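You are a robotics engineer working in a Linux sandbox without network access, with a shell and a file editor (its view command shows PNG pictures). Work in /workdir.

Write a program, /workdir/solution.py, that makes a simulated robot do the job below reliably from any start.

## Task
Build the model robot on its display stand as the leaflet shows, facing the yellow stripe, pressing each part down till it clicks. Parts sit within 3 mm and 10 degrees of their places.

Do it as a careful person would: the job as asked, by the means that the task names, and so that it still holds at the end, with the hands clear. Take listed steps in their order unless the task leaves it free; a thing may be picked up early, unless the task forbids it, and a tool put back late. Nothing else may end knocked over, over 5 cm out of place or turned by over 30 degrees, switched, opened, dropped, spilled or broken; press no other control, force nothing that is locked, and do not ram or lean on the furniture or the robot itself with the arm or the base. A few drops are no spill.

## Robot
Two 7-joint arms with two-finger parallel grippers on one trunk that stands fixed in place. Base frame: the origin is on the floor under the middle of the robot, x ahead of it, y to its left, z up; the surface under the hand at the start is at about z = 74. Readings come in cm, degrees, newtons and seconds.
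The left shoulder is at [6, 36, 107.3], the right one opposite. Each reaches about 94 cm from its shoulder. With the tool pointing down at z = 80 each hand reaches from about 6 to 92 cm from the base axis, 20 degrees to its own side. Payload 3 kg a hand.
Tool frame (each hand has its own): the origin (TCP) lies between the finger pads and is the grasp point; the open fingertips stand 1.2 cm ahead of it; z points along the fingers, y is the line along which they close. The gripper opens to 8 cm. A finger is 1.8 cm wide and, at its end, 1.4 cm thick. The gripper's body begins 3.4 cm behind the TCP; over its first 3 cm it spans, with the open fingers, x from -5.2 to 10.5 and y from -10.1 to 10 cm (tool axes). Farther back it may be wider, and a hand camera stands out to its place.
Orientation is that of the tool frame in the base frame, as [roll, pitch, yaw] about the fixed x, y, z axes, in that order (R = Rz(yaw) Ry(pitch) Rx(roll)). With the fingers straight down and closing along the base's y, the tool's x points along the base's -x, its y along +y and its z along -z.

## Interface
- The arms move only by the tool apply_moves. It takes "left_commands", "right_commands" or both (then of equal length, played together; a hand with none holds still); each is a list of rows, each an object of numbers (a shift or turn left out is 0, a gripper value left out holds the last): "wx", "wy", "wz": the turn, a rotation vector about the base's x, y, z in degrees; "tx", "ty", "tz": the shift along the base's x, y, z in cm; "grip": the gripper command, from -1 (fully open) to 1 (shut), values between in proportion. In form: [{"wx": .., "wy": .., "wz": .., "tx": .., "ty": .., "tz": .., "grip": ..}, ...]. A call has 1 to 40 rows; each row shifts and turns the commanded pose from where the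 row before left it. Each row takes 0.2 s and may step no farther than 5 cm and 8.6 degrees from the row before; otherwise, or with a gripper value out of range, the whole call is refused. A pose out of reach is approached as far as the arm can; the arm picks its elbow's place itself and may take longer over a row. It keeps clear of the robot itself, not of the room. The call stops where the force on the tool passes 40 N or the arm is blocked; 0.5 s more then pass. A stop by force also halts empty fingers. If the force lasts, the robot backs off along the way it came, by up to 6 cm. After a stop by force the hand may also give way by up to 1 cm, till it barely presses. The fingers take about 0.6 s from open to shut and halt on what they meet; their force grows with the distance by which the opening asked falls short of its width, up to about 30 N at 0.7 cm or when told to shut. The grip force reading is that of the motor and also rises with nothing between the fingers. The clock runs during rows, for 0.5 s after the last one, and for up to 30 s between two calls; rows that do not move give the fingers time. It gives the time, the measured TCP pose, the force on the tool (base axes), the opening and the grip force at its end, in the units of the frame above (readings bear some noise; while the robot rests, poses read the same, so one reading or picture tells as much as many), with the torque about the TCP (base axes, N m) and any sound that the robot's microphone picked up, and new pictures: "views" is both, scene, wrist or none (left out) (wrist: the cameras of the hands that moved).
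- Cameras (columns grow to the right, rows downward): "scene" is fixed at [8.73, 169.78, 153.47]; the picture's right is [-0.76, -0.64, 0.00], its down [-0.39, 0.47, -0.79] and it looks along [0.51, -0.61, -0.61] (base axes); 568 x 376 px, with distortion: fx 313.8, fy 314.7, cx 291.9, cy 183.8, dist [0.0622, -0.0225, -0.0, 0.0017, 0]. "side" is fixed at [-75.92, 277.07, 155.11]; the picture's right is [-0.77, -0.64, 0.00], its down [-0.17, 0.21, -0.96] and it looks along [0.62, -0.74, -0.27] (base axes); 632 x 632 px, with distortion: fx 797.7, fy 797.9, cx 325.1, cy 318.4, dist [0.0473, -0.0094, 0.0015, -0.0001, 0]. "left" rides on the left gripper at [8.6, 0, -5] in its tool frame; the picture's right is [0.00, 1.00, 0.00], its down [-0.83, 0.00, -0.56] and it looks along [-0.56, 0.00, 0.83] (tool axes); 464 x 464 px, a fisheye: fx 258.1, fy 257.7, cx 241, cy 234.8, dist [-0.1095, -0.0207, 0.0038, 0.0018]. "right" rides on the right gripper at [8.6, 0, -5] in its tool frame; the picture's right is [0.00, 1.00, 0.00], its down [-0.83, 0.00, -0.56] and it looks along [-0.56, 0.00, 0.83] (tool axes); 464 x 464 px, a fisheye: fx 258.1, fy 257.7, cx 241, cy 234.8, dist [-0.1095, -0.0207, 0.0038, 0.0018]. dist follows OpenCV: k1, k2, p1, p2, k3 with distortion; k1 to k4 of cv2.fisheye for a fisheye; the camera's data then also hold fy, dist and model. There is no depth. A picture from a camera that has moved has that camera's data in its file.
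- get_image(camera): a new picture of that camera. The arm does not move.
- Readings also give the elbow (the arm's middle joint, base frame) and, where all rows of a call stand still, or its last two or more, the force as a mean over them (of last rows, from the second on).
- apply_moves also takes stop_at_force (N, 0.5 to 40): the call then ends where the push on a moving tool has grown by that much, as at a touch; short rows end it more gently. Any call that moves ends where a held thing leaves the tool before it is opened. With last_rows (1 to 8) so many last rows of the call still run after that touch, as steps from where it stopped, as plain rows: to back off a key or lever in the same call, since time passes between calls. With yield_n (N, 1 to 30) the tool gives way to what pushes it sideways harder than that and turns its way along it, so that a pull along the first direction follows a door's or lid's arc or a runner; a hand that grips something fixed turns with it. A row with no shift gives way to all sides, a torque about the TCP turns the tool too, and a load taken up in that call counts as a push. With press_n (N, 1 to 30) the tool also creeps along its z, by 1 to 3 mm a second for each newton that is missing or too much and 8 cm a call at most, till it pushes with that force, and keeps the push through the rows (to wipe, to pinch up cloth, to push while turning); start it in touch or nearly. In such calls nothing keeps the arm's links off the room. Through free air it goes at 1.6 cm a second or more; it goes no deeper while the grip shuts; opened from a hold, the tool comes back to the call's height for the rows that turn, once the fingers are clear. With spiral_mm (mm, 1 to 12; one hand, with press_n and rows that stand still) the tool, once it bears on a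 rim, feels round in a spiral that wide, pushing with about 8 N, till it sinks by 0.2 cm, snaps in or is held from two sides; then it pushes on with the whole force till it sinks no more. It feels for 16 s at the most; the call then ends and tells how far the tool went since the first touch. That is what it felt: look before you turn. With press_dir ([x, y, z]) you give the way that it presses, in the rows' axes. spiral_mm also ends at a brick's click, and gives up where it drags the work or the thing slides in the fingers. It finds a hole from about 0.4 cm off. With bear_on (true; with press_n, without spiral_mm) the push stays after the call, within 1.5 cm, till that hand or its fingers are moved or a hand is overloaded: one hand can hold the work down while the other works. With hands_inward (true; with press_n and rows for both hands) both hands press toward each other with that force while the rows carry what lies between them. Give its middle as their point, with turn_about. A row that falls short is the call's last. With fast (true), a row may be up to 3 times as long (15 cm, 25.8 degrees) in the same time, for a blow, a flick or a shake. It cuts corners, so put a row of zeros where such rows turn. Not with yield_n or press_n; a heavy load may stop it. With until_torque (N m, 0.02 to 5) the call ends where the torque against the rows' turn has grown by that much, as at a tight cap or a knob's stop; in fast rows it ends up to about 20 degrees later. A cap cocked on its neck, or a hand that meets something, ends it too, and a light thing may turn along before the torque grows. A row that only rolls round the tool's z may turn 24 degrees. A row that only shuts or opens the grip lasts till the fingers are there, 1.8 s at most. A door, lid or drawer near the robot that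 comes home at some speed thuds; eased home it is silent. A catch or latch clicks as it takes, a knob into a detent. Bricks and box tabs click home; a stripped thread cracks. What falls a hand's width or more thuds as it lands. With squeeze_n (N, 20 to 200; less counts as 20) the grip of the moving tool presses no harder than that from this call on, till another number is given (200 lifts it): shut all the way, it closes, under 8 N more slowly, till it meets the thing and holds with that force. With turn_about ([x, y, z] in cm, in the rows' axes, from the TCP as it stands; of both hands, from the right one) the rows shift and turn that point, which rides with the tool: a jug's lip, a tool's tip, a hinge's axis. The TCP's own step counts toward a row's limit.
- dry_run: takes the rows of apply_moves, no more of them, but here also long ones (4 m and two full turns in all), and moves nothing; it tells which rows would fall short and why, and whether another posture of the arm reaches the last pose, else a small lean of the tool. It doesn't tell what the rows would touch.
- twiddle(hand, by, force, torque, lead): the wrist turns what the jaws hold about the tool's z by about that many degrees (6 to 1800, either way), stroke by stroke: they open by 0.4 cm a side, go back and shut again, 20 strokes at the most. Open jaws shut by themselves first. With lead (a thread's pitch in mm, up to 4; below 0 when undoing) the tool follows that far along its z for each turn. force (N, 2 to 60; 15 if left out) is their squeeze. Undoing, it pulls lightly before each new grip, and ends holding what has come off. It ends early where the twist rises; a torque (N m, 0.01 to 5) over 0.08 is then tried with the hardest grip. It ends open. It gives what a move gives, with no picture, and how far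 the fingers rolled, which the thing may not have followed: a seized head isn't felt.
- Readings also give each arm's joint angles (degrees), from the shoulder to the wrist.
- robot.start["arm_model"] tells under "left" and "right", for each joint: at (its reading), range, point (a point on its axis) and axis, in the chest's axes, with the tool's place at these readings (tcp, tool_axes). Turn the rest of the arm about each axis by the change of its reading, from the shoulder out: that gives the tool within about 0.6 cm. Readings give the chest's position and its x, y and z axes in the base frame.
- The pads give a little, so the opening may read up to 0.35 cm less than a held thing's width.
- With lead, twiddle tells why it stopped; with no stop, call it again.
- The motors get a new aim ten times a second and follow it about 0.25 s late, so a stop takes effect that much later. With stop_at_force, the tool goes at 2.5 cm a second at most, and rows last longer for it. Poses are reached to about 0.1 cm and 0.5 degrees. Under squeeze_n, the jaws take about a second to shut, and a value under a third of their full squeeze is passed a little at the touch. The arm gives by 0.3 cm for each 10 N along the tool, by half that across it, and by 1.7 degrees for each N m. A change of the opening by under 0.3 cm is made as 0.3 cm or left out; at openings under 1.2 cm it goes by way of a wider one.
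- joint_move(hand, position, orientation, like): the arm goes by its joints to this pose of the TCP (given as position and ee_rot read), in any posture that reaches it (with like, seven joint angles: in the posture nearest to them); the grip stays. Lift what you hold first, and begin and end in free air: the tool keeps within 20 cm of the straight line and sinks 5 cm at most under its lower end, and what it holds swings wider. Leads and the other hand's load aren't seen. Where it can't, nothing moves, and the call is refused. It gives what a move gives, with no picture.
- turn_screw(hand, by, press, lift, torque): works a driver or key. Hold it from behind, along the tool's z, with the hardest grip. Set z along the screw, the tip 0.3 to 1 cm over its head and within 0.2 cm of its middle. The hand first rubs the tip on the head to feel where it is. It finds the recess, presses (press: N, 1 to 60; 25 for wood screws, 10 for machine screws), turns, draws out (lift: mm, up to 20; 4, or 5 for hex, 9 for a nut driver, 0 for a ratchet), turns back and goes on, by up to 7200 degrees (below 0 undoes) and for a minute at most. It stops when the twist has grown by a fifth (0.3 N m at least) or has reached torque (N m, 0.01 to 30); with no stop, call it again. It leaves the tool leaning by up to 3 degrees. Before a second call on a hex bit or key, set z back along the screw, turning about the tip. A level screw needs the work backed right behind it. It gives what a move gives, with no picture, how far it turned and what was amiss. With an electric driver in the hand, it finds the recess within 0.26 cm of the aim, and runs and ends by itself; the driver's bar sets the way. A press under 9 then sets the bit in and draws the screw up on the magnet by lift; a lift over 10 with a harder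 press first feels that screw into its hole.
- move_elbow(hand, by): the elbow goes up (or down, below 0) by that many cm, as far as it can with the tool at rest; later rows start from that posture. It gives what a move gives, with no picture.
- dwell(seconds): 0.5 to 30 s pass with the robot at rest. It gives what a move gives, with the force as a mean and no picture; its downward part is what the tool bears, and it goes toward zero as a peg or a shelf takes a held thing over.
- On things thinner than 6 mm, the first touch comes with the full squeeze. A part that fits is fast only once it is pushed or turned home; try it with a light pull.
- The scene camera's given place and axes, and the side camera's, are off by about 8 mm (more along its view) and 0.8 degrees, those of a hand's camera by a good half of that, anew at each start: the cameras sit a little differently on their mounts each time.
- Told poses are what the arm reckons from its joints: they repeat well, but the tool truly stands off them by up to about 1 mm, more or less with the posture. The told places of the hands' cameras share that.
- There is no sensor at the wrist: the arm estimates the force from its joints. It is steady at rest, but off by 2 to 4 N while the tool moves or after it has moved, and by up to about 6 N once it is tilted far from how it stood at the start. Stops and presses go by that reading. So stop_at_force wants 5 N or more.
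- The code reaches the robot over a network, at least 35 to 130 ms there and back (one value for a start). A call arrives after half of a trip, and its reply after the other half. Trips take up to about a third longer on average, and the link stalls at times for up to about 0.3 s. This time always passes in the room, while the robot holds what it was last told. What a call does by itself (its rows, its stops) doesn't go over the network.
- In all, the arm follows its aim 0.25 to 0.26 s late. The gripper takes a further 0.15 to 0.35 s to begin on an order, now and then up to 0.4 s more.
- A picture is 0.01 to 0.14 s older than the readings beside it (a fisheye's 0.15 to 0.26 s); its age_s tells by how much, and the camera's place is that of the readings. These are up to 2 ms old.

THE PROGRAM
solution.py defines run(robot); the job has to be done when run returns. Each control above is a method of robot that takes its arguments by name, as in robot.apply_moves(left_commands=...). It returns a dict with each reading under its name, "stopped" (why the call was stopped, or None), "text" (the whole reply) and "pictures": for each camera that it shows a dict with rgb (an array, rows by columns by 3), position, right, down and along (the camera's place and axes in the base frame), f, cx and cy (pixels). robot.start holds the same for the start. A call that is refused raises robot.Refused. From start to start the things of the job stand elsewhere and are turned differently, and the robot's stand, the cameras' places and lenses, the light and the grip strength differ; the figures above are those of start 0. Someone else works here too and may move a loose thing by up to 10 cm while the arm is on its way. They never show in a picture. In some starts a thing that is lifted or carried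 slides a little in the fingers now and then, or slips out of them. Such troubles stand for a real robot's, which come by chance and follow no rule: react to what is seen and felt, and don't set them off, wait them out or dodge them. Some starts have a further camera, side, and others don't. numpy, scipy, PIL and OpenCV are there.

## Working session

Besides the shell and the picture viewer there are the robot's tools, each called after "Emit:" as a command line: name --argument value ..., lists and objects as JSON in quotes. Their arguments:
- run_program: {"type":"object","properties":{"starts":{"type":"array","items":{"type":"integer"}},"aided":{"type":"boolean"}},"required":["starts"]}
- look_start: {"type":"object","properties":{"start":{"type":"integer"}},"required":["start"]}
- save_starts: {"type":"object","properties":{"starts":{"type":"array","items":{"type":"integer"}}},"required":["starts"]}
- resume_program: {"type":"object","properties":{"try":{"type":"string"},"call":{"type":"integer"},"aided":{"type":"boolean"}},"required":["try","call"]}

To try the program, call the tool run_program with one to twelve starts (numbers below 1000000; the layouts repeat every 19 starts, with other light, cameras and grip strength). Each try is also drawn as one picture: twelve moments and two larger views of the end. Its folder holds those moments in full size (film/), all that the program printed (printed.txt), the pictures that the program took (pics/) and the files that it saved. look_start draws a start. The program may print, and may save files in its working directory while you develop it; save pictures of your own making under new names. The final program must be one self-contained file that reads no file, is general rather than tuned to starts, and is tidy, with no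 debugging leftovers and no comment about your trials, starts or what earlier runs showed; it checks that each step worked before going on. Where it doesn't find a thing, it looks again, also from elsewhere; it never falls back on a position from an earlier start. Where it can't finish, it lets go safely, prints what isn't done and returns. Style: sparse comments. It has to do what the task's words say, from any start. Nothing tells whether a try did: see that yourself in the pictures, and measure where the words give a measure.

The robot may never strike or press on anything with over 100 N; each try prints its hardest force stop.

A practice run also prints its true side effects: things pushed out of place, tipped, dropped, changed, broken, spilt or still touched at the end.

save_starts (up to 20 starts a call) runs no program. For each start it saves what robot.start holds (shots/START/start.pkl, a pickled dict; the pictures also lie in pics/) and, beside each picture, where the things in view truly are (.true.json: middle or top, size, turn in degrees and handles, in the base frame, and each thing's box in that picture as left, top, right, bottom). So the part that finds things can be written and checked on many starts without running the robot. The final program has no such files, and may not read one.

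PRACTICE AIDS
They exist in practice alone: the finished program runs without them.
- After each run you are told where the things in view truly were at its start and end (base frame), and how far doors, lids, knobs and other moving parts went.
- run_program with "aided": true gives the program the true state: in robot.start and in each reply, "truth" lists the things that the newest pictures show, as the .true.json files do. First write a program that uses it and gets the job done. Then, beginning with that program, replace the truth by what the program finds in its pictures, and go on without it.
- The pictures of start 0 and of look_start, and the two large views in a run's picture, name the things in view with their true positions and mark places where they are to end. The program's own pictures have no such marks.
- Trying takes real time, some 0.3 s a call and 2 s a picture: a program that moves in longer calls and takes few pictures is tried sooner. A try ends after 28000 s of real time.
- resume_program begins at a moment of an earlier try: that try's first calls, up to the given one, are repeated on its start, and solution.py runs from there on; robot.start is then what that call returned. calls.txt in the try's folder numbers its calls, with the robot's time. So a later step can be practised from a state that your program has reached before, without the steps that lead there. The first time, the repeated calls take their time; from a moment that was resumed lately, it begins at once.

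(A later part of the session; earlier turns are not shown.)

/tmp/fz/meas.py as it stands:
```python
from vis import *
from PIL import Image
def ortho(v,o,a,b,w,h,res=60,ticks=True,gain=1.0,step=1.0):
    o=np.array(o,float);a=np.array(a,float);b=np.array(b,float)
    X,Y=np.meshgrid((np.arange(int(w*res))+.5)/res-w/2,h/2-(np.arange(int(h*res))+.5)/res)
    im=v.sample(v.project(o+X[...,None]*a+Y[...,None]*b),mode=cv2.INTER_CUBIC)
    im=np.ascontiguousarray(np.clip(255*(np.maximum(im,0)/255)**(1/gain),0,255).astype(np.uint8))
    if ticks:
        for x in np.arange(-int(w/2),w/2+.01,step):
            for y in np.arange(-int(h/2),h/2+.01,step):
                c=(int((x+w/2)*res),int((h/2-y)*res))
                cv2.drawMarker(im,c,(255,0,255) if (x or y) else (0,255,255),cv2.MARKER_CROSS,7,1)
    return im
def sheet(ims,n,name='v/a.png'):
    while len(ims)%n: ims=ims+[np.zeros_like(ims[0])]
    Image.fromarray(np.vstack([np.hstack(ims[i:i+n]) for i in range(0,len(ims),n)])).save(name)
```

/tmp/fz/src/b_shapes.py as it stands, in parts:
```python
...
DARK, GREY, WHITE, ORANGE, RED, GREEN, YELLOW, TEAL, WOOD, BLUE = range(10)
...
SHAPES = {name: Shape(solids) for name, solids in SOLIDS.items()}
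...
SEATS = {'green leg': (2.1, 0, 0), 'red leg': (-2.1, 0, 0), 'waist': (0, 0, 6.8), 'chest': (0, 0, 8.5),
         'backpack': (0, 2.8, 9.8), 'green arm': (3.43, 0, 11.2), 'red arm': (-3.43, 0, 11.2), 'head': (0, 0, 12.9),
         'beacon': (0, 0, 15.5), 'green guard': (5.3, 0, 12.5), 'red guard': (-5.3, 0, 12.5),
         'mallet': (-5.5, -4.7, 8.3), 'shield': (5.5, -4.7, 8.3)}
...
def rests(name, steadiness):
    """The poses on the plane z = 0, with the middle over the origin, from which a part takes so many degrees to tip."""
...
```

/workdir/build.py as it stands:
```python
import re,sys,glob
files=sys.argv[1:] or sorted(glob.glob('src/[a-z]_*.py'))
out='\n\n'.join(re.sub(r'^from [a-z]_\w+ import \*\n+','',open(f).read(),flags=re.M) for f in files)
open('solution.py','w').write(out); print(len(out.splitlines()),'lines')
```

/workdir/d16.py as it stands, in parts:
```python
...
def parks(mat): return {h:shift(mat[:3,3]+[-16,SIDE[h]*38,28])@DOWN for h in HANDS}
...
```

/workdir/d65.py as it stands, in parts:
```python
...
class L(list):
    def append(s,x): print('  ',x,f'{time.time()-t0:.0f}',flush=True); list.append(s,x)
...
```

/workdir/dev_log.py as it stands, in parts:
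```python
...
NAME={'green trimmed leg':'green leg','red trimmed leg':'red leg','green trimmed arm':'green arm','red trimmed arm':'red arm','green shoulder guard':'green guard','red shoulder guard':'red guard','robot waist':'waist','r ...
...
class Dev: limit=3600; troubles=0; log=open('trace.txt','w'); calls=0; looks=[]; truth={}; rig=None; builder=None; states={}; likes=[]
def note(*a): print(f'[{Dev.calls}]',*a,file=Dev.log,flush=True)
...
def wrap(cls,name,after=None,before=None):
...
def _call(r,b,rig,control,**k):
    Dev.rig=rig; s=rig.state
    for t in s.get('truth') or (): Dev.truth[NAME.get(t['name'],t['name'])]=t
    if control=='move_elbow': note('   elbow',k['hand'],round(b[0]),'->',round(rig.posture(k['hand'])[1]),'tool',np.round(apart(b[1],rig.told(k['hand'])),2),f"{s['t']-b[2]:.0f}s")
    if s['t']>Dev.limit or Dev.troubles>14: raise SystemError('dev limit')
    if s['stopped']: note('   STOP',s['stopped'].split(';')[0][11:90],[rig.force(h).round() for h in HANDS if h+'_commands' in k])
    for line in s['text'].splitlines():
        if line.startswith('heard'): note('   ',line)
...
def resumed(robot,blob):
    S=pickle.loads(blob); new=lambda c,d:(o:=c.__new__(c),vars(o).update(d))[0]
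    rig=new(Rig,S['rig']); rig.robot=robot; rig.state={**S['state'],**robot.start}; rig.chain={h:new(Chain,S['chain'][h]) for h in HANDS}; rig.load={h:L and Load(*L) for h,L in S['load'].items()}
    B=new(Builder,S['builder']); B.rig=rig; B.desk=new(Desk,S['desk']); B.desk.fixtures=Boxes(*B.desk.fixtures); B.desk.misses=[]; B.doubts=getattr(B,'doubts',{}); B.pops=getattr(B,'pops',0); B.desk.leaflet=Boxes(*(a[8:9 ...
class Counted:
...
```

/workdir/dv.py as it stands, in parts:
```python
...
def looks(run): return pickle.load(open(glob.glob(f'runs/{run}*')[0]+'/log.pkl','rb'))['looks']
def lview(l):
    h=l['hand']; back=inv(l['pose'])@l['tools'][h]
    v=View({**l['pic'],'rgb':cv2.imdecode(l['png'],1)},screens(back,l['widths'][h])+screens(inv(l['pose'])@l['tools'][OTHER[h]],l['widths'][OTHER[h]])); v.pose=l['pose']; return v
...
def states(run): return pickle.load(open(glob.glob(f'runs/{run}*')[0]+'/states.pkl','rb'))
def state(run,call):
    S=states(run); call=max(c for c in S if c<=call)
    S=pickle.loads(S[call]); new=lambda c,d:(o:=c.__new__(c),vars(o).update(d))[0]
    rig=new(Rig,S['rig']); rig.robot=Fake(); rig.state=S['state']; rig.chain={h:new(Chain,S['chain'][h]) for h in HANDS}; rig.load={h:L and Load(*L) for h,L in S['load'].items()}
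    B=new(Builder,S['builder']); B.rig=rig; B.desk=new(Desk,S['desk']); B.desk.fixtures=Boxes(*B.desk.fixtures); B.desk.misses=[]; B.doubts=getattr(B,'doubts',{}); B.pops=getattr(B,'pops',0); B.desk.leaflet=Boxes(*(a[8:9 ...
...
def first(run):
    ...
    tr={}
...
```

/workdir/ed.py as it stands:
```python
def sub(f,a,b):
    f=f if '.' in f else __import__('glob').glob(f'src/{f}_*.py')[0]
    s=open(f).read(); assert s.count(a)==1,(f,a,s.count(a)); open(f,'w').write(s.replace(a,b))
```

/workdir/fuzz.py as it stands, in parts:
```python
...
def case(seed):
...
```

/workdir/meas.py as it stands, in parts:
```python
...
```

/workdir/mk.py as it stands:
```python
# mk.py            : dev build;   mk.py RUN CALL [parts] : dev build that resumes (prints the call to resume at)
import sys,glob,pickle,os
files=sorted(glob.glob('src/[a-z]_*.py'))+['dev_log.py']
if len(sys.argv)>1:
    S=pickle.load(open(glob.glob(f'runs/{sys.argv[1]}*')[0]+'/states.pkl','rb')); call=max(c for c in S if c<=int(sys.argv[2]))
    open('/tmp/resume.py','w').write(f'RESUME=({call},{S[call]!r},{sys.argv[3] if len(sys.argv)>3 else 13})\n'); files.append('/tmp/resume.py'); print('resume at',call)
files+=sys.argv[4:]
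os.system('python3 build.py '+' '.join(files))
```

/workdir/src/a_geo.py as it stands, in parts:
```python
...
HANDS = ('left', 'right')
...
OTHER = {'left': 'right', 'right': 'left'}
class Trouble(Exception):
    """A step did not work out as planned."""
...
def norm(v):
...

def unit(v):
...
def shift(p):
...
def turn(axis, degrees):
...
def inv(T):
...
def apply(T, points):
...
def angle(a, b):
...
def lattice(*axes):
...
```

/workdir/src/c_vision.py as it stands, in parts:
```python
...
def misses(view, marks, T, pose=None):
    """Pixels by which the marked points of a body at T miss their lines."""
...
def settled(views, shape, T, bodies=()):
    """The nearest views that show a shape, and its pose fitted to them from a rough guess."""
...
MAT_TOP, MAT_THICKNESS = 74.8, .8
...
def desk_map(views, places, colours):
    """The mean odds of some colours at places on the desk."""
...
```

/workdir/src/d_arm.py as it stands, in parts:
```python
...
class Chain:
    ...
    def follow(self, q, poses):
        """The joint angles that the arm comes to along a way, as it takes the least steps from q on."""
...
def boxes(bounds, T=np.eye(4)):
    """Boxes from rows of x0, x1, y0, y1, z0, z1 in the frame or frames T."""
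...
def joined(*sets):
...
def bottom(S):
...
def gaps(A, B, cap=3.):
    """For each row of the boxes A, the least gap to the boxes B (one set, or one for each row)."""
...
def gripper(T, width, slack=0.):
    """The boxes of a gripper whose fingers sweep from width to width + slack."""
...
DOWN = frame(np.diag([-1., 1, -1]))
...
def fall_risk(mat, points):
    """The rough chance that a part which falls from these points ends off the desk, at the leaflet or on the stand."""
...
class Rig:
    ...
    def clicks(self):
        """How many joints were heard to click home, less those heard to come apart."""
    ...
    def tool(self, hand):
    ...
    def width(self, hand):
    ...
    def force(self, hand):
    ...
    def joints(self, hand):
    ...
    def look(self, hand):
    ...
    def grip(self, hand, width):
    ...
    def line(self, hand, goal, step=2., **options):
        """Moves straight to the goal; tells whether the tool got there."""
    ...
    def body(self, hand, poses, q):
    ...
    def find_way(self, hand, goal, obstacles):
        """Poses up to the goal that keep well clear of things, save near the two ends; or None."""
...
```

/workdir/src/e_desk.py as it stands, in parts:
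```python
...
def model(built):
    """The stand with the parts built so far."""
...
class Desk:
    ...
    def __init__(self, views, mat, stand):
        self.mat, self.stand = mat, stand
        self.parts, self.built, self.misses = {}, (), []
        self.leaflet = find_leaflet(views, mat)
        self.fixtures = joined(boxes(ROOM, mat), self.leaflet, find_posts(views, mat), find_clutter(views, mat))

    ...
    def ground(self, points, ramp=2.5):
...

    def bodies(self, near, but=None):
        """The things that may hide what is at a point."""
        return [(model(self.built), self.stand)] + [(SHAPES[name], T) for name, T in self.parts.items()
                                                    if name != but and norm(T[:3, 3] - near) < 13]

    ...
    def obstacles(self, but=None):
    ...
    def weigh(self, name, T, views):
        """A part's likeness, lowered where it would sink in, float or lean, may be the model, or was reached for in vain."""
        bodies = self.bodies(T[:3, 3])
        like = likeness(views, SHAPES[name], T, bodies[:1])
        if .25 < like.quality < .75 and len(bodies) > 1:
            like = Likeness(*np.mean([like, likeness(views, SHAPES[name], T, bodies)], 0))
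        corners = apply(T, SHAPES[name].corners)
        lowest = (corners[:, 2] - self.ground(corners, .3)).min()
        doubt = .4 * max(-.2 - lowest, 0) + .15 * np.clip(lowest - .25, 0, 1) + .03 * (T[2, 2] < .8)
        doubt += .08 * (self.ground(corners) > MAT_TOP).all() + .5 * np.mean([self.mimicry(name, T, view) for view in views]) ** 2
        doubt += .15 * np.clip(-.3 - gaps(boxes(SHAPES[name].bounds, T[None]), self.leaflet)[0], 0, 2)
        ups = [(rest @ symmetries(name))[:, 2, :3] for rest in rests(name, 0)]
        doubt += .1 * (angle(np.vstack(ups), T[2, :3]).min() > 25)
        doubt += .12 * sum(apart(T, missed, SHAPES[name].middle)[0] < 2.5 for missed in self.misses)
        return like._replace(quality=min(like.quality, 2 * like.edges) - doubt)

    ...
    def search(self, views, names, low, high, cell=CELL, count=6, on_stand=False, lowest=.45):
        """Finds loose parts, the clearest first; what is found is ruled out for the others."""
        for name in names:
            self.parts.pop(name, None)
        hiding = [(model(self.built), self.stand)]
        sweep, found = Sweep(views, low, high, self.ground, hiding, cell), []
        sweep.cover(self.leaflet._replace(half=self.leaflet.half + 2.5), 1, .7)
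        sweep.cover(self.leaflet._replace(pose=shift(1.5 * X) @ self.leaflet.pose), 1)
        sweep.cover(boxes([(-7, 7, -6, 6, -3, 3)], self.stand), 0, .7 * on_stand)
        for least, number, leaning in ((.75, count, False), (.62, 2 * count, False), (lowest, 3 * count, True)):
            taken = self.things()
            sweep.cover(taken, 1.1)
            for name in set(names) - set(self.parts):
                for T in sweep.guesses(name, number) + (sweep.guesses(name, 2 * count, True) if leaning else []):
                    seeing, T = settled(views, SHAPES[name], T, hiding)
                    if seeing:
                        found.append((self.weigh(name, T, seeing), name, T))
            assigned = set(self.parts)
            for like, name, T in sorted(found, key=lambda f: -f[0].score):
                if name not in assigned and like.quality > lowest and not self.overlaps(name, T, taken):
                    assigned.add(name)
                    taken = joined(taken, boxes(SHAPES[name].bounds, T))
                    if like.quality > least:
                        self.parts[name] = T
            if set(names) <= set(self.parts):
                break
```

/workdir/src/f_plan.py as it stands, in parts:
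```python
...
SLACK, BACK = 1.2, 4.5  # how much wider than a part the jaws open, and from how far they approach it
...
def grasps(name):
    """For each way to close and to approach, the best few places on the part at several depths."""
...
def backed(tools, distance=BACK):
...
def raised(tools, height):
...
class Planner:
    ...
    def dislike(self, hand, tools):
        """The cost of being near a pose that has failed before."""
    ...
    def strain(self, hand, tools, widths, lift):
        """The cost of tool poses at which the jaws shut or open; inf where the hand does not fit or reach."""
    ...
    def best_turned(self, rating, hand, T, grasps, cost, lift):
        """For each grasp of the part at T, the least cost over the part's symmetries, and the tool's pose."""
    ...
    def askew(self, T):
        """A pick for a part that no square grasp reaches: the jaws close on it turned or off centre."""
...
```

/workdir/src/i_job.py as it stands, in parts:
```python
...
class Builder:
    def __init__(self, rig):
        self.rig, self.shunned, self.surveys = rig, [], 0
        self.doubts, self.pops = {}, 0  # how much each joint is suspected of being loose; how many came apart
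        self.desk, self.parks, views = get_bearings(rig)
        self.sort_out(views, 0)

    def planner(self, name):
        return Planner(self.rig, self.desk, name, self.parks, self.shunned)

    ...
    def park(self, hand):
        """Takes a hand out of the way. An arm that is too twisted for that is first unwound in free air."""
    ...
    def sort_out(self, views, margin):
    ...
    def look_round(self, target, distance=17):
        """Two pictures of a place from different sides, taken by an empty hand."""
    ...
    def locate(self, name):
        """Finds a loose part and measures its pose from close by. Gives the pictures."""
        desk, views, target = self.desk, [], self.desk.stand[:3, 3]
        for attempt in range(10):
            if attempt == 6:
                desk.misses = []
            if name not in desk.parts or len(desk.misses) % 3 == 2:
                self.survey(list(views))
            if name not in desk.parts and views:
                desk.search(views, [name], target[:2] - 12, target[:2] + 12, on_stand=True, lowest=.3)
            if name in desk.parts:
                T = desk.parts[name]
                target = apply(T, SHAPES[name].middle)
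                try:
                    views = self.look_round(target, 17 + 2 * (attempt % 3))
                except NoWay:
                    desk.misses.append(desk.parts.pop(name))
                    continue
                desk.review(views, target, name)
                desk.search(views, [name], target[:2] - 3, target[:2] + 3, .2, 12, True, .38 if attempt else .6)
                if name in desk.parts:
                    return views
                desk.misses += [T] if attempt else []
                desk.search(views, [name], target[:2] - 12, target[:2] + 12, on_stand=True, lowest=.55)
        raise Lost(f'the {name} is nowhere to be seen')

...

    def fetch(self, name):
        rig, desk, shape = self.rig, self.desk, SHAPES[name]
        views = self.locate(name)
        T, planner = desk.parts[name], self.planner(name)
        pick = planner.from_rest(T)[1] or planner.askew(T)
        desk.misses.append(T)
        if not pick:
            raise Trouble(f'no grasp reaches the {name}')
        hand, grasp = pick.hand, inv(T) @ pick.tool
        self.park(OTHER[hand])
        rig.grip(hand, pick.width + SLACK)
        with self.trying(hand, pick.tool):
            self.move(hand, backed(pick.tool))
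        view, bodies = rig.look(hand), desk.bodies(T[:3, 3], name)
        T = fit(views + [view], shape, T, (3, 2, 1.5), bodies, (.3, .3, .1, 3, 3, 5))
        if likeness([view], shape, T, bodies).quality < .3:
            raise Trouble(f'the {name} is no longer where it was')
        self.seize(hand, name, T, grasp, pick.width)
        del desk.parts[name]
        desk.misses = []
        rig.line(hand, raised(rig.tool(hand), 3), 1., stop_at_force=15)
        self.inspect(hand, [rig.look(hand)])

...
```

View /workdir/v/a.png

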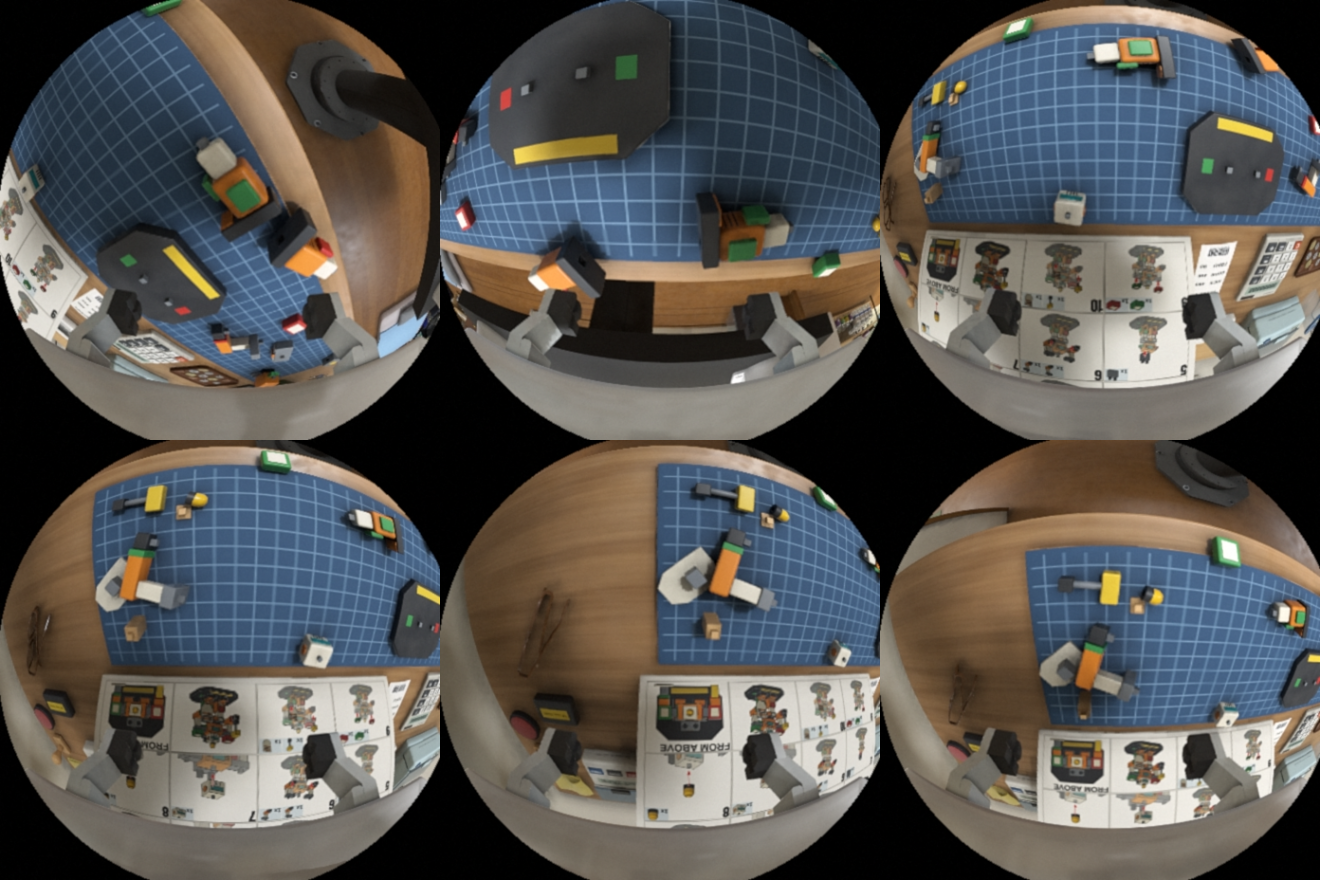

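```bash
cd /workdir && python3 - <<'EOF'
s=open('dev_log.py').read()
s=s.replace("""    for t in s.get('truth') or (): Dev.truth[NAME.get(t['name'],t['name'])]=t
""","""    old=Dev.truth.get('stand')
    for t in s.get('truth') or (): Dev.truth[NAME.get(t['name'],t['name'])]=t
    new=Dev.truth.get('stand'); yaw=lambda t:[v for k,v in t.items() if 'turn' in k or 'yaw' in k][0]
    if old and (norm(np.subtract(old['centre'],new['centre']))>.25 or abs(yaw(old)-yaw(new))>1.5): note('   STAND MOVED',old['centre'],yaw(old),new['centre'],yaw(new),control,[a for a in k if 'comm' in a])
""")
open('dev_log.py','w').write(s)
open('/tmp/x.py','w').write('''
def _pic(r,b,rig,control,**k):
    if control=='apply_moves' and rig.clicks()>=12:
        p=rig.robot.robot.get_image(camera='scene'); t=[t for t in p['truth'] if t['name'] in('display stand','robot chest')]
        note('after',[a for a in k if 'comm' in a],[(x['centre'],[v for kk,v in x.items() if 'turn' in kk or 'yaw' in kk]) for x in t][:1],rig.force('left').round(),rig.force('right').round(),rig.tool('left')[:3,3],rig.tool('right')[:3,3])
wrap(Rig,'call',_pic)
def experiment(B): B.locate('shield')
''')
EOF
python3 mk.py 029_start135 893 1 /tmp/x.py
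```

```text
2492 lines
resume at 893
```

Emit:
resume_program --try "029_start135" --call 893 --aided true

```text
start 135: the program ran to its end; ended at 1506 s after 65 calls; force stops 0; side effects: none; picture: runs/030_start135/film.png
truly, at the start (base frame, cm): red trimmed leg middle [64.3, 17.6, 76.4], turned -72.0 degrees; green trimmed leg middle [72.4, -23.6, 76.3], turned 70.0 degrees; robot waist middle [61.2, 26.5, 76.0], turned 133.0 degrees; robot chest middle [74.4, 15.3, 77.3], turned -53.0 degrees; robot backpack middle [61.0, 40.5, 75.8], turned 118.0 degrees; red trimmed arm middle [57.2, 5.1, 76.7], turned 101.0 degrees; red shoulder guard middle [76.1, 34.9, 75.6], turned 81.0 degrees; green trimmed arm middle [72.6, -15.7, 76.2], turned 84.0 degrees; green shoulder guard middle [76.4, -44.5, 75.4], turned -117.0 degrees; robot head middle [62.1, -36.7, 76.4], turned 173.0 degrees; yellow beacon middle [82.3, -33.5, 74.8], turned -16.0 degrees; robot shield middle [75.1, -31.5, 75.9], turned 81.0 degrees; robot mallet middle [60.8, -10.4, 75.6], turned -85.0 degrees; blue craft board middle [68.5, 0.0, 76.2], turned -90.0 degrees; display stand middle [72.0, 0.0, 75.8], turned -90.0 degrees; robot leaflet middle [92.9, -23.0, 87.3], turned -90.0 degrees
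truly, at the end (base frame, cm): red trimmed leg middle [71.7, 2.3, 80.0], turned -90.0 degrees; green trimmed leg middle [71.7, -2.3, 80.0], turned -90.0 degrees; robot waist middle [72.2, 0.0, 84.2], turned -90.0 degrees; robot chest middle [73.0, 0.0, 87.3], turned -90.0 degrees; robot backpack middle [75.0, 0.0, 88.3], turned -90.0 degrees; red trimmed arm middle [70.1, 4.7, 86.1], turned -90.0 degrees; red shoulder guard middle [72.3, 5.3, 89.5], turned -89.0 degrees; green trimmed arm middle [70.1, -4.7, 86.1], turned -90.0 degrees; green shoulder guard middle [72.3, -5.3, 89.5], turned 89.0 degrees; robot head middle [72.3, 0.0, 90.7], turned -90.0 degrees; yellow beacon middle [72.3, 0.0, 92.7], turned -27.0 degrees; robot shield middle [75.1, -31.5, 75.9], turned 81.0 degrees; robot mallet middle [67.6, 5.5, 87.3], turned -90.0 degrees; wind-up radio crank middle [76.1, 56.6, 83.9], turned to -0.0 degrees (shut 0.0, open 360.0); spares drawer middle [68.1, -70.4, 102.4], slid to 0.0 (shut 0.0, open 9.5); washers drawer middle [68.1, -70.4, 108.3], slid to 0.0 (shut 0.0, open 9.5)
truly, parts that move: spares drawer slides from 0 (shut) to 95 (open) mm: 0 at the start, 0 to 0 on the way, 0 at the end; washers drawer slides from 0 (shut) to 95 (open) mm: 0 at the start, 0 to 0 on the way, 0 at the end; cells drawer slides from 0 (shut) to 95 (open) mm: -0 at the start, -0 to -0 on the way, -0 at the end; calculator plus button slides from 0 (shut) to 2 (open) mm: -0 at the start, -0 to -0 on the way, -0 at the end; calculator clear button slides from 0 (shut) to 2 (open) mm: -0 at the start, -0 to -0 on the way, -0 at the end; calculator zero button slides from 0 (shut) to 2 (open) mm: -0 at the start, -0 to -0 on the way, -0 at the end; calculator equals button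 slides from 0 (shut) to 2 (open) mm: -0 at the start, -0 to -0 on the way, -0 at the end; wind-up radio crank turns from 0 (shut) to 360 (open) degrees: -0 at the start, -0 to -0 on the way, -0 at the end
built 12 calls 947 pictures 5 cpu 18 min 2 MB 166
```

```bash
cd /workdir && ./tr.sh 030_start135 . v | cut -c1-170
```

```text
[893] MALLET t 1411 cpu 1 
[893] plan left seat 1.9 tilt 1 7s 
[898] brace 1.0 [-6.38 -5.56 5.88] [. 1. -.1] .8 look -1 off 7 
[900] inspect left [0, 1] socket [.01 -.03 -.01] rot [.4 -.1 -.] [.76] 
[900] stand [. -.04 -.19] [.8] pin [-.09 -.04 .02] 
[902] inspect left [2] socket [.02 -.01 .01] rot [-. .2 -.1] [.85] 
[902] stand [-. .01 -.04] [.78] pin [-.06 -.05 -.01] 
[920] bear 4 at [. -.02 .12] F [. . 5.] n 15 
[930] heard: snap 
[930] after ['left_commands', 'right_commands'] [([73.0, .0, 87.3], [-90.0])] [-4. 4. 20.] [5. 2. -21.] [67.53 5.41 90.09] [66.69 6.34 82.03] 
[930] bear 32 at [-.01 .01 .07] F [-4. 3. 20.] snap n 7 
[930] rungs .00|1,-0,6 .06|1,0,-1 ; -.00|-0,1,9 .07|1,0,-4 ; .01|0,0,10 .09|2,0,-8 ; -.00|-1,1,14 .09|2,1,-11 ; .02|-1,1,16 .12|2,1,-14 ; .02|-2,2,18 
[931] after ['left_commands', 'right_commands'] [([73.0, .0, 87.3], [-90.0])] [1. 1. 4.] [3. . -8.] [67.53 5.45 90.07] [66.7 6.36 82.] 
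[932] after ['right_commands'] [([73.0, .0, 87.3], [-90.0])] [1. 1. 3.] [2. . -3.] [67.52 5.45 90.06] [66.66 6.32 81.5] 
[933] after ['right_commands'] [([73.0, .0, 87.3], [-90.0])] [1. 1. 3.] [4. 2. -2.] [67.52 5.45 90.06] [61.64 6.23 81.81] 
[934] after ['left_commands'] [([73.0, .0, 87.3], [-90.0])] [1. . 1.] [4. 2. -2.] [67.53 5.44 89.95] [61.65 6.23 81.81] 
[935] after ['left_commands'] [([73.0, .0, 87.3], [-90.0])] [. 1. -2.] [4. 2. -2.] [67.52 5.49 94.94] [61.65 6.23 81.81] 
[937] after ['left_commands'] [([73.0, .0, 87.3], [-90.0])] [. 1. -1.] [3. . -3.] [58.44 40.53 102.41] [61.64 6.26 81.82] 
[938] after ['right_commands'] [([73.0, .0, 87.3], [-90.0])] [. 1. -1.] [3. . -3.] [58.45 40.51 102.41] [61.64 6.26 81.82] 
[940] after ['right_commands'] [([73.0, .0, 87.3], [-90.0])] [-. 1. -1.] [1. . 2.] [58.45 40.5 102.41] [77.23 -32.06 86.44] 
[943] after ['right_commands'] [([73.0, .0, 87.3], [-90.0])] [. 1. -1.] [1. . .] [58.45 40.51 102.41] [76.57 -29.2 84.19] 
[944] search [3, 4] shield missing [] best 1.07 off {'shield': .1} 2s 
[946] after ['right_commands'] [([73.0, .0, 87.3], [-90.0])] [-. . -2.] [2. 1. .] [58.47 40.53 102.43] [58.51 -41.4 102.43] 
```

```bash
cd /workdir && export OMP_NUM_THREADS=1 && diff -rq src src_bak5 | grep -v pycache; cat > /tmp/t.py <<'EOF'
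from dv import *
S=states('029_start135'); print([c for c in S if c>880])
B=state('029_start135',937); rig=B.rig; d=B.desk; L=looks('029_start135')
things=boxes(model(d.built).bounds,d.stand)
for h in HANDS: print(h,rig.tool(h)[:3,3],rig.tool(h)[:3,2],rig.tool(h)[:3,0],rig.joints(h),rig.force(h),rig.width(h))
def show(h,goal):
    poses=rig.find_way(h,goal,d.obstacles()); q=rig.chain[h].follow(rig.joints(h),poses); body=rig.body(h,poses,q)
    print(h,len(poses),gaps(body,things,4.).round(1)); print(poses[:12,:3,3].round(1).tolist()); return poses,q
p,q=show('left',B.parks['left'])
rig.state.update({'left_position':B.parks['left'][:3,3],'left_ee_rot':[180,0,180],'left_joint angles':q[-1],'right_gripper_width':8})
show('right',L[131]['tools']['right'])
EOF
PYTHONPATH=. python3 /tmp/t.py; grep -A1 "^.932" runs/029_start135/trace.txt | grep rungs | cut -c1-400; ls runs/029_start135/film
```

```text
[932]       rungs -0.00|-0,-0,7 0.05|0,-1,-2 ; 0.00|0,-1,8 0.05|0,-0,-4 ; 0.01|-2,1,12 0.06|1,-0,-8 ; 0.02|-2,0,15 0.09|1,-0,-13 ; 0.02|-2,0,17 0.10|0,-0,-14 ; 0.02|-3,1,19 0.10|1,-0,-16 ; -0.08|-3,1,19 0.14|-0,-1,-19
00_0s.png
01_44s.png
02_137s.png
03_192s.png
04_277s.png
05_390s.png
06_602s.png
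07_824s.png
08_1020s.png
09_1194s.png
10_1475s.png
11_1654s.pngTraceback (most recent call last):
  File "/tmp/t.py", line 1, in <module>
    from dv import *
  File "/workdir/dv.py", line 3, in <module>
    globals().update({k:v for k,v in vars(import_module(sorted(glob.glob("src/[a-z]_*.py"))[-1][4:-3])).items() if not k.startswith("__")})
                                          ~~~~~~~~~~~~~^^^^^^^^^^^^^^^^^^^^^^^^^^^^^^^^^^^^^^^^^^^^^^^
    return _bootstrap._gcd_import(name[level:], package, level)
           ~~~~~~~~~~~~~~~~~~~~~~^^^^^^^^^^^^^^^^^^^^^^^^^^^^^^
  File "/workdir/src/i_job.py", line 1, in <module>
    from h_push import *
  File "/workdir/src/h_push.py", line 1, in <module>
    from g_bearings import *
  File "/workdir/src/g_bearings.py", line 1, in <module>
    from f_plan import *
  File "/workdir/src/f_plan.py", line 1, in <module>
    from e_desk import *
  File "/workdir/src/e_desk.py", line 1, in <module>
    from d_arm import *
  File "/workdir/src/d_arm.py", line 1, in <module>
    from c_vision import *
  File "/workdir/src/c_vision.py", line 1, in <module>
    from b_shapes import *
  File "/workdir/src/b_shapes.py", line 1, in <module>
    from a_geo import *
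  File "/workdir/src/a_geo.py", line 12, in <module>
    import cv2
ModuleNotFoundError: No module named 'cv2'
```

```bash
cd /workdir && export OMP_NUM_THREADS=1 && python3 - < /tmp/t.py
```

```text
[893, 937, 955, 974]
left [67.54  5.49 94.98] [-0.01 -0.01 -1.  ] [ 1.    0.   -0.01] [  -4.8   37.7   38.5   91.5  -25.4   60.1 -139.2] [-0.4  1.  -0.7] 2.83
right [61.71  6.22 81.92] [ 1.   -0.   -0.08] [0.08 0.   1.  ] [  40.3   47.6    8.   107.3 -131.    72.8  -23.1] [ 3.9  0.7 -2.1] 0.0
left 25 [3.  3.6 4.  4.  4.  4.  4.  4.  4.  4.  4.  4.  4.  4.  4.  4.  4.  4.  4.  4.  4.  4.  4.  4.  4. ]
[[67.5, 5.5, 95.0], [67.2, 6.9, 95.3], [66.8, 8.4, 95.6], [66.4, 9.9, 95.9], [66.0, 11.3, 96.2], [65.6, 12.8, 96.5], [65.3, 14.3, 96.9], [64.9, 15.7, 97.2], [64.5, 17.2, 97.5], [64.1, 18.6, 97.8], [63.7, 20.1, 98.1], [63.4, 21.6, 98.4]]
right 34 [3.7 3.6 3.5 3.3 3.1 2.9 4.  3.7 3.6 3.7 3.7 3.1 2.6 3.3 3.1 3.5 4.  4.  4.  4.  4.  4.  4.  4.  4.  4.  4.  4.  4.  4.  4.  4.  4.  4. ]
[[61.7, 6.2, 81.9], [61.7, 4.6, 82.4], [61.7, 3.0, 82.8], [61.7, 1.5, 83.2], [61.7, -0.1, 83.6], [61.7, -1.7, 84.1], [61.7, -3.3, 84.5], [61.7, -4.9, 84.9], [61.7, -6.5, 85.4], [61.7, -8.1, 85.8], [61.7, -8.1, 85.8], [62.4, -9.1, 85.8]]
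```

View /workdir/runs/029_start135/film/10_1475s.png

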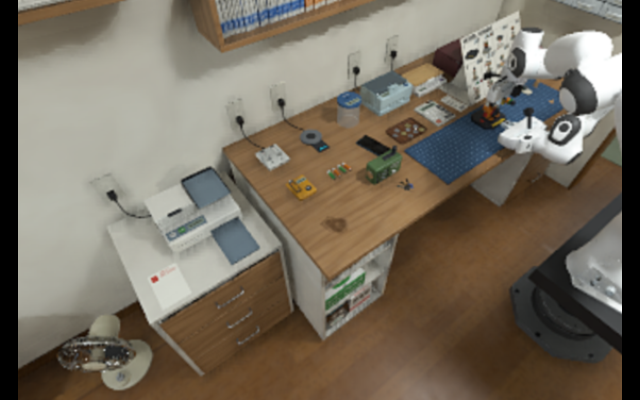

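```bash
cd /workdir && export OMP_NUM_THREADS=1 && sed -n '/^def gaps/,/^$/p;/^def bottom/,/^$/p;/^def placed/,/^$/p' src/*.py && python3 - <<'EOF'
from ed import sub
sub('f','''    def from_hand(self, hand):
''','''    def openness(self, points):
        """For each point, the share of the ways to close the jaws in which a hand fits there."""
        yaw, pitch = lattice(np.arange(0, 360, 30), (-30, 0, 30)).T
        tools = (shift(points)[:, None] @ turn(Z, yaw) @ turn(Y, pitch) @ DOWN).reshape(-1, 4, 4)
        cost = [self.strain(hand, tools, np.full(len(tools), 2.5), 3) for hand in HANDS]
        return np.isfinite(cost).reshape(2, -1, 2, 6, 3).any((0, 2, 4)).mean(1)

    def shove(self, T):
        """How shut fingers can push a part that no grasp reaches to a more open place; or None."""
        shape, lengths, found = SHAPES[self.name], np.arange(1, 7) * 1.7, []
        points, part = apply(T, shape.points), boxes(shape.bounds, T)
        foot = np.r_[apply(T, shape.middle)[:2], points[:, 2].min()]
        yaw, pitch, roll, behind = lattice(np.arange(0, 360, 20), np.arange(-60, 61, 15), np.arange(-45, 46, 15), (1.5, 2.3)).T
        tips = turn(Z, yaw) @ turn(Y, pitch) @ turn(X, roll) @ DOWN @ shift(-.7 * Z)
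        tips = shift(foot) @ raised(tips, .25 - bottom(gripper(tips, 0))[:, None])
        for way in turn(Z, np.arange(0, 360, 15))[:, :3, 0]:
            slid = gaps(boxes(shape.bounds, shift(np.outer([0, *lengths], way) + .3 * Z) @ T), self.obstacles, .1)
            moves = np.outer(lengths[np.minimum.accumulate(slid[1:]) > min(slid[0], 0) - .2], way)
            rear = ((points - foot) @ way)[np.abs((points - foot) @ np.cross(way, Z)) < 1.4].min()
            starts, open_ = shift(np.outer(rear - behind, way)) @ tips, {hand: np.arange(len(tips)) for hand in HANDS}
            stages = [(backed(starts, back), joined(self.obstacles, part), None) for back in (0, 2, BACK)]
            stages += [(shift(move) @ starts, self.obstacles, move) for move in moves]
            for tools, things, move in stages if len(moves) else ():
                i = np.union1d(*open_.values())
                i = i[gaps(gripper(tools[i], 0), things, .3) > .15]
                if not len(i):
                    break
                gain = move is not None and (self.openness((foot + move + 1.6 * Z)[None])[0] - norm(move) / 60
                                             - fall_risk(self.desk.mat, foot + np.outer((1, 2), move)).mean()
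                                             + min(norm(foot + move - self.desk.stand[:3, 3]), 16) / 25)
                for hand in HANDS:
                    k = np.intersect1d(open_[hand], i)
                    if len(k):
                        arm, room = self.arm(hand, tools[k])
                        k = k[(gaps(arm, things) > 1) & (room > 8)]
                    open_[hand] = k
                    if len(k) and move is not None:
                        square = np.abs(unit(starts[k, :2, :2].transpose(0, 2, 1)) @ way[:2]).max(1)
                        cost = self.dislike(hand, starts[k]) / 4 + angle(starts[k, :3, 2], -Z) / 150 - square - gain
                        found.append((cost.min(), hand, starts[k[cost.argmin()]], move))
        return min(found, key=lambda f: f[0])[1:] if found else None

    def from_hand(self, hand):
''')
EOF
cat > d76.py <<'EOF'
from fuzz import *
# tight spots: how many are reachable, at once or after shoves
def can(P,T): return any(np.isfinite(P.best_turned(P.strain,h,T,P.grasps,P.grasps.cost,3)[0]).any() for h in HANDS)
def tight(seed):
    B,n,_=case(seed); d=B.desk; del d.parts[n]; rng=np.random.default_rng(seed+999)
    while True:
        R=rests(n,-5 if n=='beacon' else 4); p=np.array([rng.uniform(-6,14.5),rng.uniform(-16,16),.02]); T=d.mat@shift(p)@turn(Z,rng.uniform(0,360))@R[rng.integers(len(R))]
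        T=raised(T,d.ground(apply(d.mat,p)[None],.3)[0]-MAT_TOP)
        if gaps(boxes(SHAPES[n].bounds,raised(T,.3)[None]),d.obstacles())[0]>.05: break
    d.parts[n]=T; return B,n,f'{seed} {n} stand {d.stand[:2,3].round()} at {p[:2].round()}'
if __name__=='__main__':
  ok=0
  for seed in eval(sys.argv[1]):
    B,n,text=tight(seed) if seed>=0 else (state('029_start127',612),'beacon','127'); d=B.desk; T=d.parts[n]; out=[]; t=time.time()
    for k in range(4):
        P=B.planner(n)
        if can(P,T): out.append('ok'); break
        if P.askew(T): out.append('askew'); break
        s=P.shove(T)
        if not s: out.append('NONE'); break
        out.append(f'{s[0][0]} {s[2][:2].round(1)} tilt {angle(s[1][:3,2],-Z):.0f}'); T=d.parts[n]=shift(s[2]-.4*unit(s[2]))@T
    if out==['ok']: ok+=1
    else: print(text,*out,f'{time.time()-t:.0f}s',flush=True)
  print('ok at once',ok)
EOF
(timeout 550 python3 d76.py '[-1,*range(0,60)]' > /tmp/a.txt 2>&1 & timeout 550 python3 d76.py 'range(60,120)' > /tmp/b.txt 2>&1; wait); cat /tmp/a.txt /tmp/b.txt
```

```text
def placed(T, position):
    return frame(T[..., :3, :3], position)

def bottom(S):
    return np.subtract(*hull(S))[..., 2].min(-1)

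def gaps(A, B, cap=3.):
    """For each row of the boxes A, the least gap to the boxes B (one set, or one for each row)."""
    if len(A.pose) > 1000 and B.pose.ndim == 3:
        return np.concatenate([gaps(Boxes(*some), B, cap) for some in zip(*(np.array_split(a, 2) for a in A))])
    (a, ra), (b, rb) = hull(A), hull(B)
    near = True
    for k in range(3):
        near = near & (np.abs(a[:, :, None, k] - b[..., None, :, k]) < ra[:, :, None, k] + rb[..., None, :, k] + cap)
    least = np.full(len(a), cap)
    pairs = np.argwhere(near)
    for first in range(0, len(pairs), 20000):
        n, i, j = pairs[first:first + 20000].T
        j = (n, j) if b.ndim == 3 else j
        T = inv(A.pose[n, i]) @ B.pose[j]
        own, other = np.broadcast_to(np.eye(3), (len(n), 3, 3)), T[:, :3, :3].transpose(0, 2, 1)
        edges = unit(np.cross(own[:, :, None], other[:, None]).reshape(-1, 9, 3) + 1e-7)
        axes = np.concatenate([own, other, edges], 1)
        gap = (np.abs(axes @ T[:, :3, 3:]) - np.abs(axes) @ A.half[n, i][..., None]
               - np.abs(axes @ T[:, :3, :3]) @ B.half[j][..., None])
        np.minimum.at(least, n, gap.max((1, 2)))
    return least

127 r [-2.2 -8.2] tilt 47 ok 43s
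4 shield stand [67. 10.] at [ 6. 15.] askew 1s
15 green guard stand [73. -3.] at [7. 3.] l [-0.  -1.7] tilt 47 l [-0.4 -1.6] tilt 61 NONE 39s
19 green arm stand [76. -5.] at [5. 6.] askew 2s
41 shield stand [72. -7.] at [11.  9.] askew 1s
42 red guard stand [66.  7.] at [8. 0.] l [-0.4 -1.6] tilt 60 r [0.  1.7] tilt 61 l [ 0.4 -1.6] tilt 60 r [-0.4  1.6] tilt 45 51s
51 shield stand [63. -5.] at [ 4. -6.] askew 8s
52 beacon stand [68.  0.] at [9. 0.] l [ 1.7 -2.9] tilt 52 ok 59s
ok at once 53
61 backpack stand [72.  3.] at [14.  1.] r [-0.4  1.6] tilt 47 l [1.6 0.4] tilt 52 l [-0.9 -1.5] tilt 47 l [3.4 0. ] tilt 60 35s
62 head stand [72.  6.] at [-2.  1.] askew 2s
66 shield stand [71. -9.] at [14. -9.] askew 3s
68 red arm stand [74.  3.] at [ 7. 10.] askew 2s
69 head stand [68.  7.] at [11.  9.] askew 1s
86 beacon stand [61.  2.] at [11. -1.] r [ -0.  -10.2] tilt 47 ok 88s
95 head stand [75. -5.] at [ 9. -9.] askew 1s
108 mallet stand [70. -8.] at [9. 0.] l [-0.  -1.7] tilt 47 r [0.4 1.6] tilt 47 l [-0.4 -1.6] tilt 60 r [0.4 1.6] tilt 47 44s
110 shield stand [67.  4.] at [ 3. -9.] askew 1s
114 green guard stand [60. -1.] at [3. 6.] l [-8.2  2.2] tilt 64 ok 13s
117 mallet stand [60.  2.] at [13.  3.] l [-0.  -1.7] tilt 47 l [-0.  -1.7] tilt 45 l [-0.  -1.7] tilt 45 l [-0.  -1.7] tilt 60 15s
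ok at once 49
```

```bash
cd /workdir && export OMP_NUM_THREADS=1 && python3 - <<'EOF'
import re
s=open('src/f_plan.py').read()
a=s.index('    def shove(self, T):'); b=s.index('    def from_hand(self, hand):')
s=s[:a]+'''    def shove(self, T):
        """The hand, first pose and shift by which shut fingers push the part to a more open place; or None."""
        shape, desk = SHAPES[self.name], self.desk
        foot = np.r_[apply(T, shape.middle)[:2], apply(T, shape.corners)[:, 2].min()]
        course, length = lattice(np.arange(0, 360, 15), (2, 4, 7, 10)).T
        moves = turn(Z, course)[:, :3, 0] * length[:, None]
        merit = self.openness(foot + moves + 1.6 * Z) * (1 - length / 40) - fall_risk(desk.mat, foot + 2 * moves) / 2
        merit += np.minimum(norm(foot + moves - desk.stand[:3, 3]), 16) / 20
        for move in moves[np.argsort(-merit)[:60]]:
            path = shift(np.linspace(0 * move, move, 6))
            slid = gaps(boxes(shape.bounds, path @ raised(T, .3)), self.obstacles, .01)
            pusher = self.pusher(T, foot, path) if slid.min() > slid[0] - .2 else None
            if pusher:
                return *pusher, move
        return None

    def pusher(self, T, foot, path):
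        """A hand, and a pose of its shut fingers behind the part from which they can follow a path of shifts."""
        way, points = unit(path[-1, :3, 3]), apply(T, SHAPES[self.name].points) - foot
        rear = (points @ way)[np.abs(points @ np.cross(way, Z)) < 1.4].min()
        yaw, pitch, roll, behind = lattice(np.arange(0, 360, 20), np.arange(-75, 76, 15), np.arange(-45, 46, 15), (1.4, 2.2)).T
        tools = turn(Z, yaw) @ turn(Y, pitch) @ turn(X, roll) @ DOWN @ shift(-.7 * Z)
        tools = shift(foot + np.outer(rear - behind, way)) @ raised(tools, .25 - bottom(gripper(tools, 0))[:, None])
        stages = np.array([tools, backed(tools, 2), backed(tools), *(path[1:, None] @ tools)])
        for k in range(len(stages)):
            things = joined(self.obstacles, boxes(SHAPES[self.name].bounds, T)) if k < 3 else self.obstacles
            stages = stages[:, gaps(gripper(stages[k], 0), things, .3) > .15]
            if not stages.size:
                return None
        tools, total = stages[0], []
        cost = angle(tools[:, :3, 2], -Z) / 40 - 4 * np.abs(unit(tools[:, :2, :2].transpose(0, 2, 1)) @ way[:2]).max(1)
        for hand in HANDS:
            arm, room = self.arm(hand, stages.reshape(-1, 4, 4))
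            free = ((gaps(arm, self.obstacles, 1.5) > 1) & (room > 8)).reshape(len(stages), -1).all(0)
            total.append(np.where(free, cost + self.dislike(hand, tools), np.inf))
        side, i = np.unravel_index(np.argmin(total), np.shape(total))
        return (HANDS[side], tools[i]) if total[side][i] < 6 else None

'''+s[b:]
open('src/f_plan.py','w').write(s)
from ed import sub
sub('i','''        desk.misses.append(T)
        if not pick:
            raise Trouble(f'no grasp reaches the {name}')
''','''        if not pick and desk.weigh(name, T, views).quality > .55 and self.shove(name, planner.shove(T)):
            return
        desk.misses.append(T)
        if not pick:
            raise Trouble(f'no grasp reaches the {name}')
''')
sub('i','''    def fetch(self, name):
''','''    def shove(self, name, plan):
        """Slides a part out of a tight spot with shut fingers. Tells whether they got behind it."""
        if not plan:
            return False
        rig, (hand, start, move) = self.rig, plan
        self.park(OTHER[hand])
        rig.grip(hand, 0)
        self.shunned.append((hand, start))
        self.move(hand, backed(start))
        rig.look(hand)
        behind = rig.line(hand, start, .5, stop_at_force=8)
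        if behind:
            rig.line(hand, shift(move) @ start, .3, stop_at_force=8)
            self.desk.parts[name] = shift(rig.tool(hand)[:3, 3] - start[:3, 3]) @ self.desk.parts[name]
            rig.line(hand, start, .5, stop_at_force=8)
        rig.line(hand, backed(start), stop_at_force=15)
        return behind

    def fetch(self, name):
''')
sub('i','''            if name not in desk.parts and views:
                desk.search(''','''            if name not in desk.parts and views:
                with suppress(NoWay):
                    views = self.look_round(target, 22)
                desk.search(''')
sub('i','''        self.sort_out(views, 0)

''','''        self.sort_out(views, 0)
        self.desk.note_clutter(views)

''')
sub('e','''        self.parts, self.built, self.misses = {}, (), []
''','''        self.parts, self.built, self.misses, self.clutter = {}, (), [], np.zeros((0, 2))
''')
sub('e','''    def bodies(self, near, but=None):
''','''    def note_clutter(self, views):
        """Remembers the places round the mat that other things take up, so that these are not taken for parts."""
        places = apply(self.mat, lattice(np.arange(-13, 40, .5), np.arange(-68, 68, .5), [-MAT_THICKNESS]))
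        taken = (desk_map(views, places, [WOOD, BLUE]) < .4) & (self.ground(places, 1) < MAT_TOP - .7)
        for name, T in self.parts.items():
            taken &= norm(places - apply(T, SHAPES[name].middle)) > SHAPES[name].radius + 2
        self.clutter = places[taken, :2]

    def cluttered(self, points):
        return cKDTree(self.clutter).query(points[:, :2], distance_upper_bound=.6)[0] < np.inf

    def bodies(self, near, but=None):
''')
sub('e','''        """A part's likeness, lowered where it would sink in, float or lean, may be the model, or was reached for in vain."""
        bodies = self.bodies(T[:3, 3])
''','''        """A part's likeness, lowered where it would sink in, float or lean, may be another thing, or was reached for in vain."""
        bodies = self.bodies(T[:3, 3], name)
''')
sub('e','''        doubt += .1 * (angle(np.vstack(ups), T[2, :3]).min() > 25)
''','''        doubt += .1 * (angle(np.vstack(ups), T[2, :3]).min() > 25) + .4 * self.cluttered(corners).mean()
''')
sub('e','''        for least, number, leaning in''','''        sweep.trust[self.cluttered(sweep.places)] *= .6
        for least, number, leaning in''')
for f in ('dv.py','dev_log.py'):
    s=open(f).read(); s=s.replace("B.desk.misses=[];","B.desk.misses=[]; B.desk.clutter=getattr(B.desk,'clutter',np.zeros((0,2)));"); open(f,'w').write(s)
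EOF
cat > d77.py <<'EOF'
# d77.py RUN CALL margin looks... : redo a survey with the clutter map
from dv import *
run=sys.argv[1]; V,B0,tr=first(run); B0.desk.note_clutter(V); del V
B=state(run,int(sys.argv[2])); d=B.desk; d.clutter=B0.desk.clutter; L=looks(run); ids=list(map(int,sys.argv[3:])); tr={}
for i in ids: tr.update({NAME.get(t['name'],t['name']):t for t in L[i]['truth']})
V=[lview(L[i]) for i in ids]; t=time.time(); B.sort_out(V,7)
print(run,round(time.time()-t),len(d.clutter),{n:(round(float(norm(apply(d.parts[n],SHAPES[n].middle)-tr[n]['centre'])),1),round(float(d.weigh(n,d.parts[n],settled(V,SHAPES[n],d.parts[n])[0]).quality),2)) if n in d.parts else None for n in SEATS if n not in d.built})
im=np.zeros((110,280),np.uint8); p=apply(inv(d.mat),np.c_[d.clutter,0*d.clutter[:,0]]); im[np.rint((40-p[:,0])*2).astype(int),np.rint((69-p[:,1])*2).astype(int)]=255; cv2.imwrite(f'v/c_{run}.png',cv2.resize(im,None,fx=3,fy=3,interpolation=0))
EOF
(timeout 560 python3 d76.py '[-1,15,42,52,61,86,108,114,117]' > /tmp/a.txt 2>&1 & (python3 d77.py 029_start128 49 15 16 17 18 19 20 21 22; python3 d77.py 029_start128 49 15 16 23 24 25 26 27 28; python3 d77.py 027_start118 656 104 105 106 107 108 109 110 111) > /tmp/b.txt 2>&1; wait); cat /tmp/a.txt /tmp/b.txt
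```

```text
127 r [-5.  -8.7] tilt 30 ok 33s
15 green guard stand [73. -3.] at [7. 3.] NONE 24s
42 red guard stand [66.  7.] at [8. 0.] NONE 21s
52 beacon stand [68.  0.] at [9. 0.] l [ 1.  -3.9] tilt 52 ok 64s
61 backpack stand [72.  3.] at [14.  1.] r [1.7 1. ] tilt 69 l [1.9 0.5] tilt 60 l [1.9 0.5] tilt 52 l [2. 0.] tilt 60 38s
86 beacon stand [61.  2.] at [11. -1.] r [ -0. -10.] tilt 47 ok 81s
108 mallet stand [70. -8.] at [9. 0.] r [1.  1.7] tilt 69 l [ 1.  -3.9] tilt 60 l [-0. -2.] tilt 52 r [4. 0.] tilt 75 53s
114 green guard stand [60. -1.] at [3. 6.] l [-8.7  5. ] tilt 77 ok 14s
117 mallet stand [60.  2.] at [13.  3.] NONE 5s
ok at once 0
029_start128 31 8216 {'green leg': None, 'red leg': (0.1, 0.77), 'waist': (0.1, 0.82), 'chest': (0.1, 0.91), 'backpack': (0.1, 0.89), 'green arm': (0.1, 1.03), 'red arm': (0.1, 0.92), 'head': (0.1, 0.76), 'beacon': (0.1, 0.81), 'green guard': (0.1, 1.1), 'red guard': (0.1, 1.08), 'mallet': (0.1, 0.91), 'shield': (58.2, 0.91)}
029_start128 63 8216 {'green leg': (0.1, 0.35), 'red leg': (0.1, 0.85), 'waist': (0.1, 0.78), 'chest': (0.1, 0.79), 'backpack': (0.1, 0.95), 'green arm': (0.1, 0.87), 'red arm': (0.1, 0.86), 'head': (0.1, 0.63), 'beacon': (0.1, 0.85), 'green guard': (0.1, 1.11), 'red guard': (0.1, 1.2), 'mallet': (0.0, 1.01), 'shield': (0.2, 0.53)}
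027_start118 26 7784 {'beacon': (0.1, 0.51), 'green guard': (0.0, 1.15), 'red guard': (0.1, 1.2), 'mallet': (0.1, 1.01), 'shield': (0.1, 1.24)}
```

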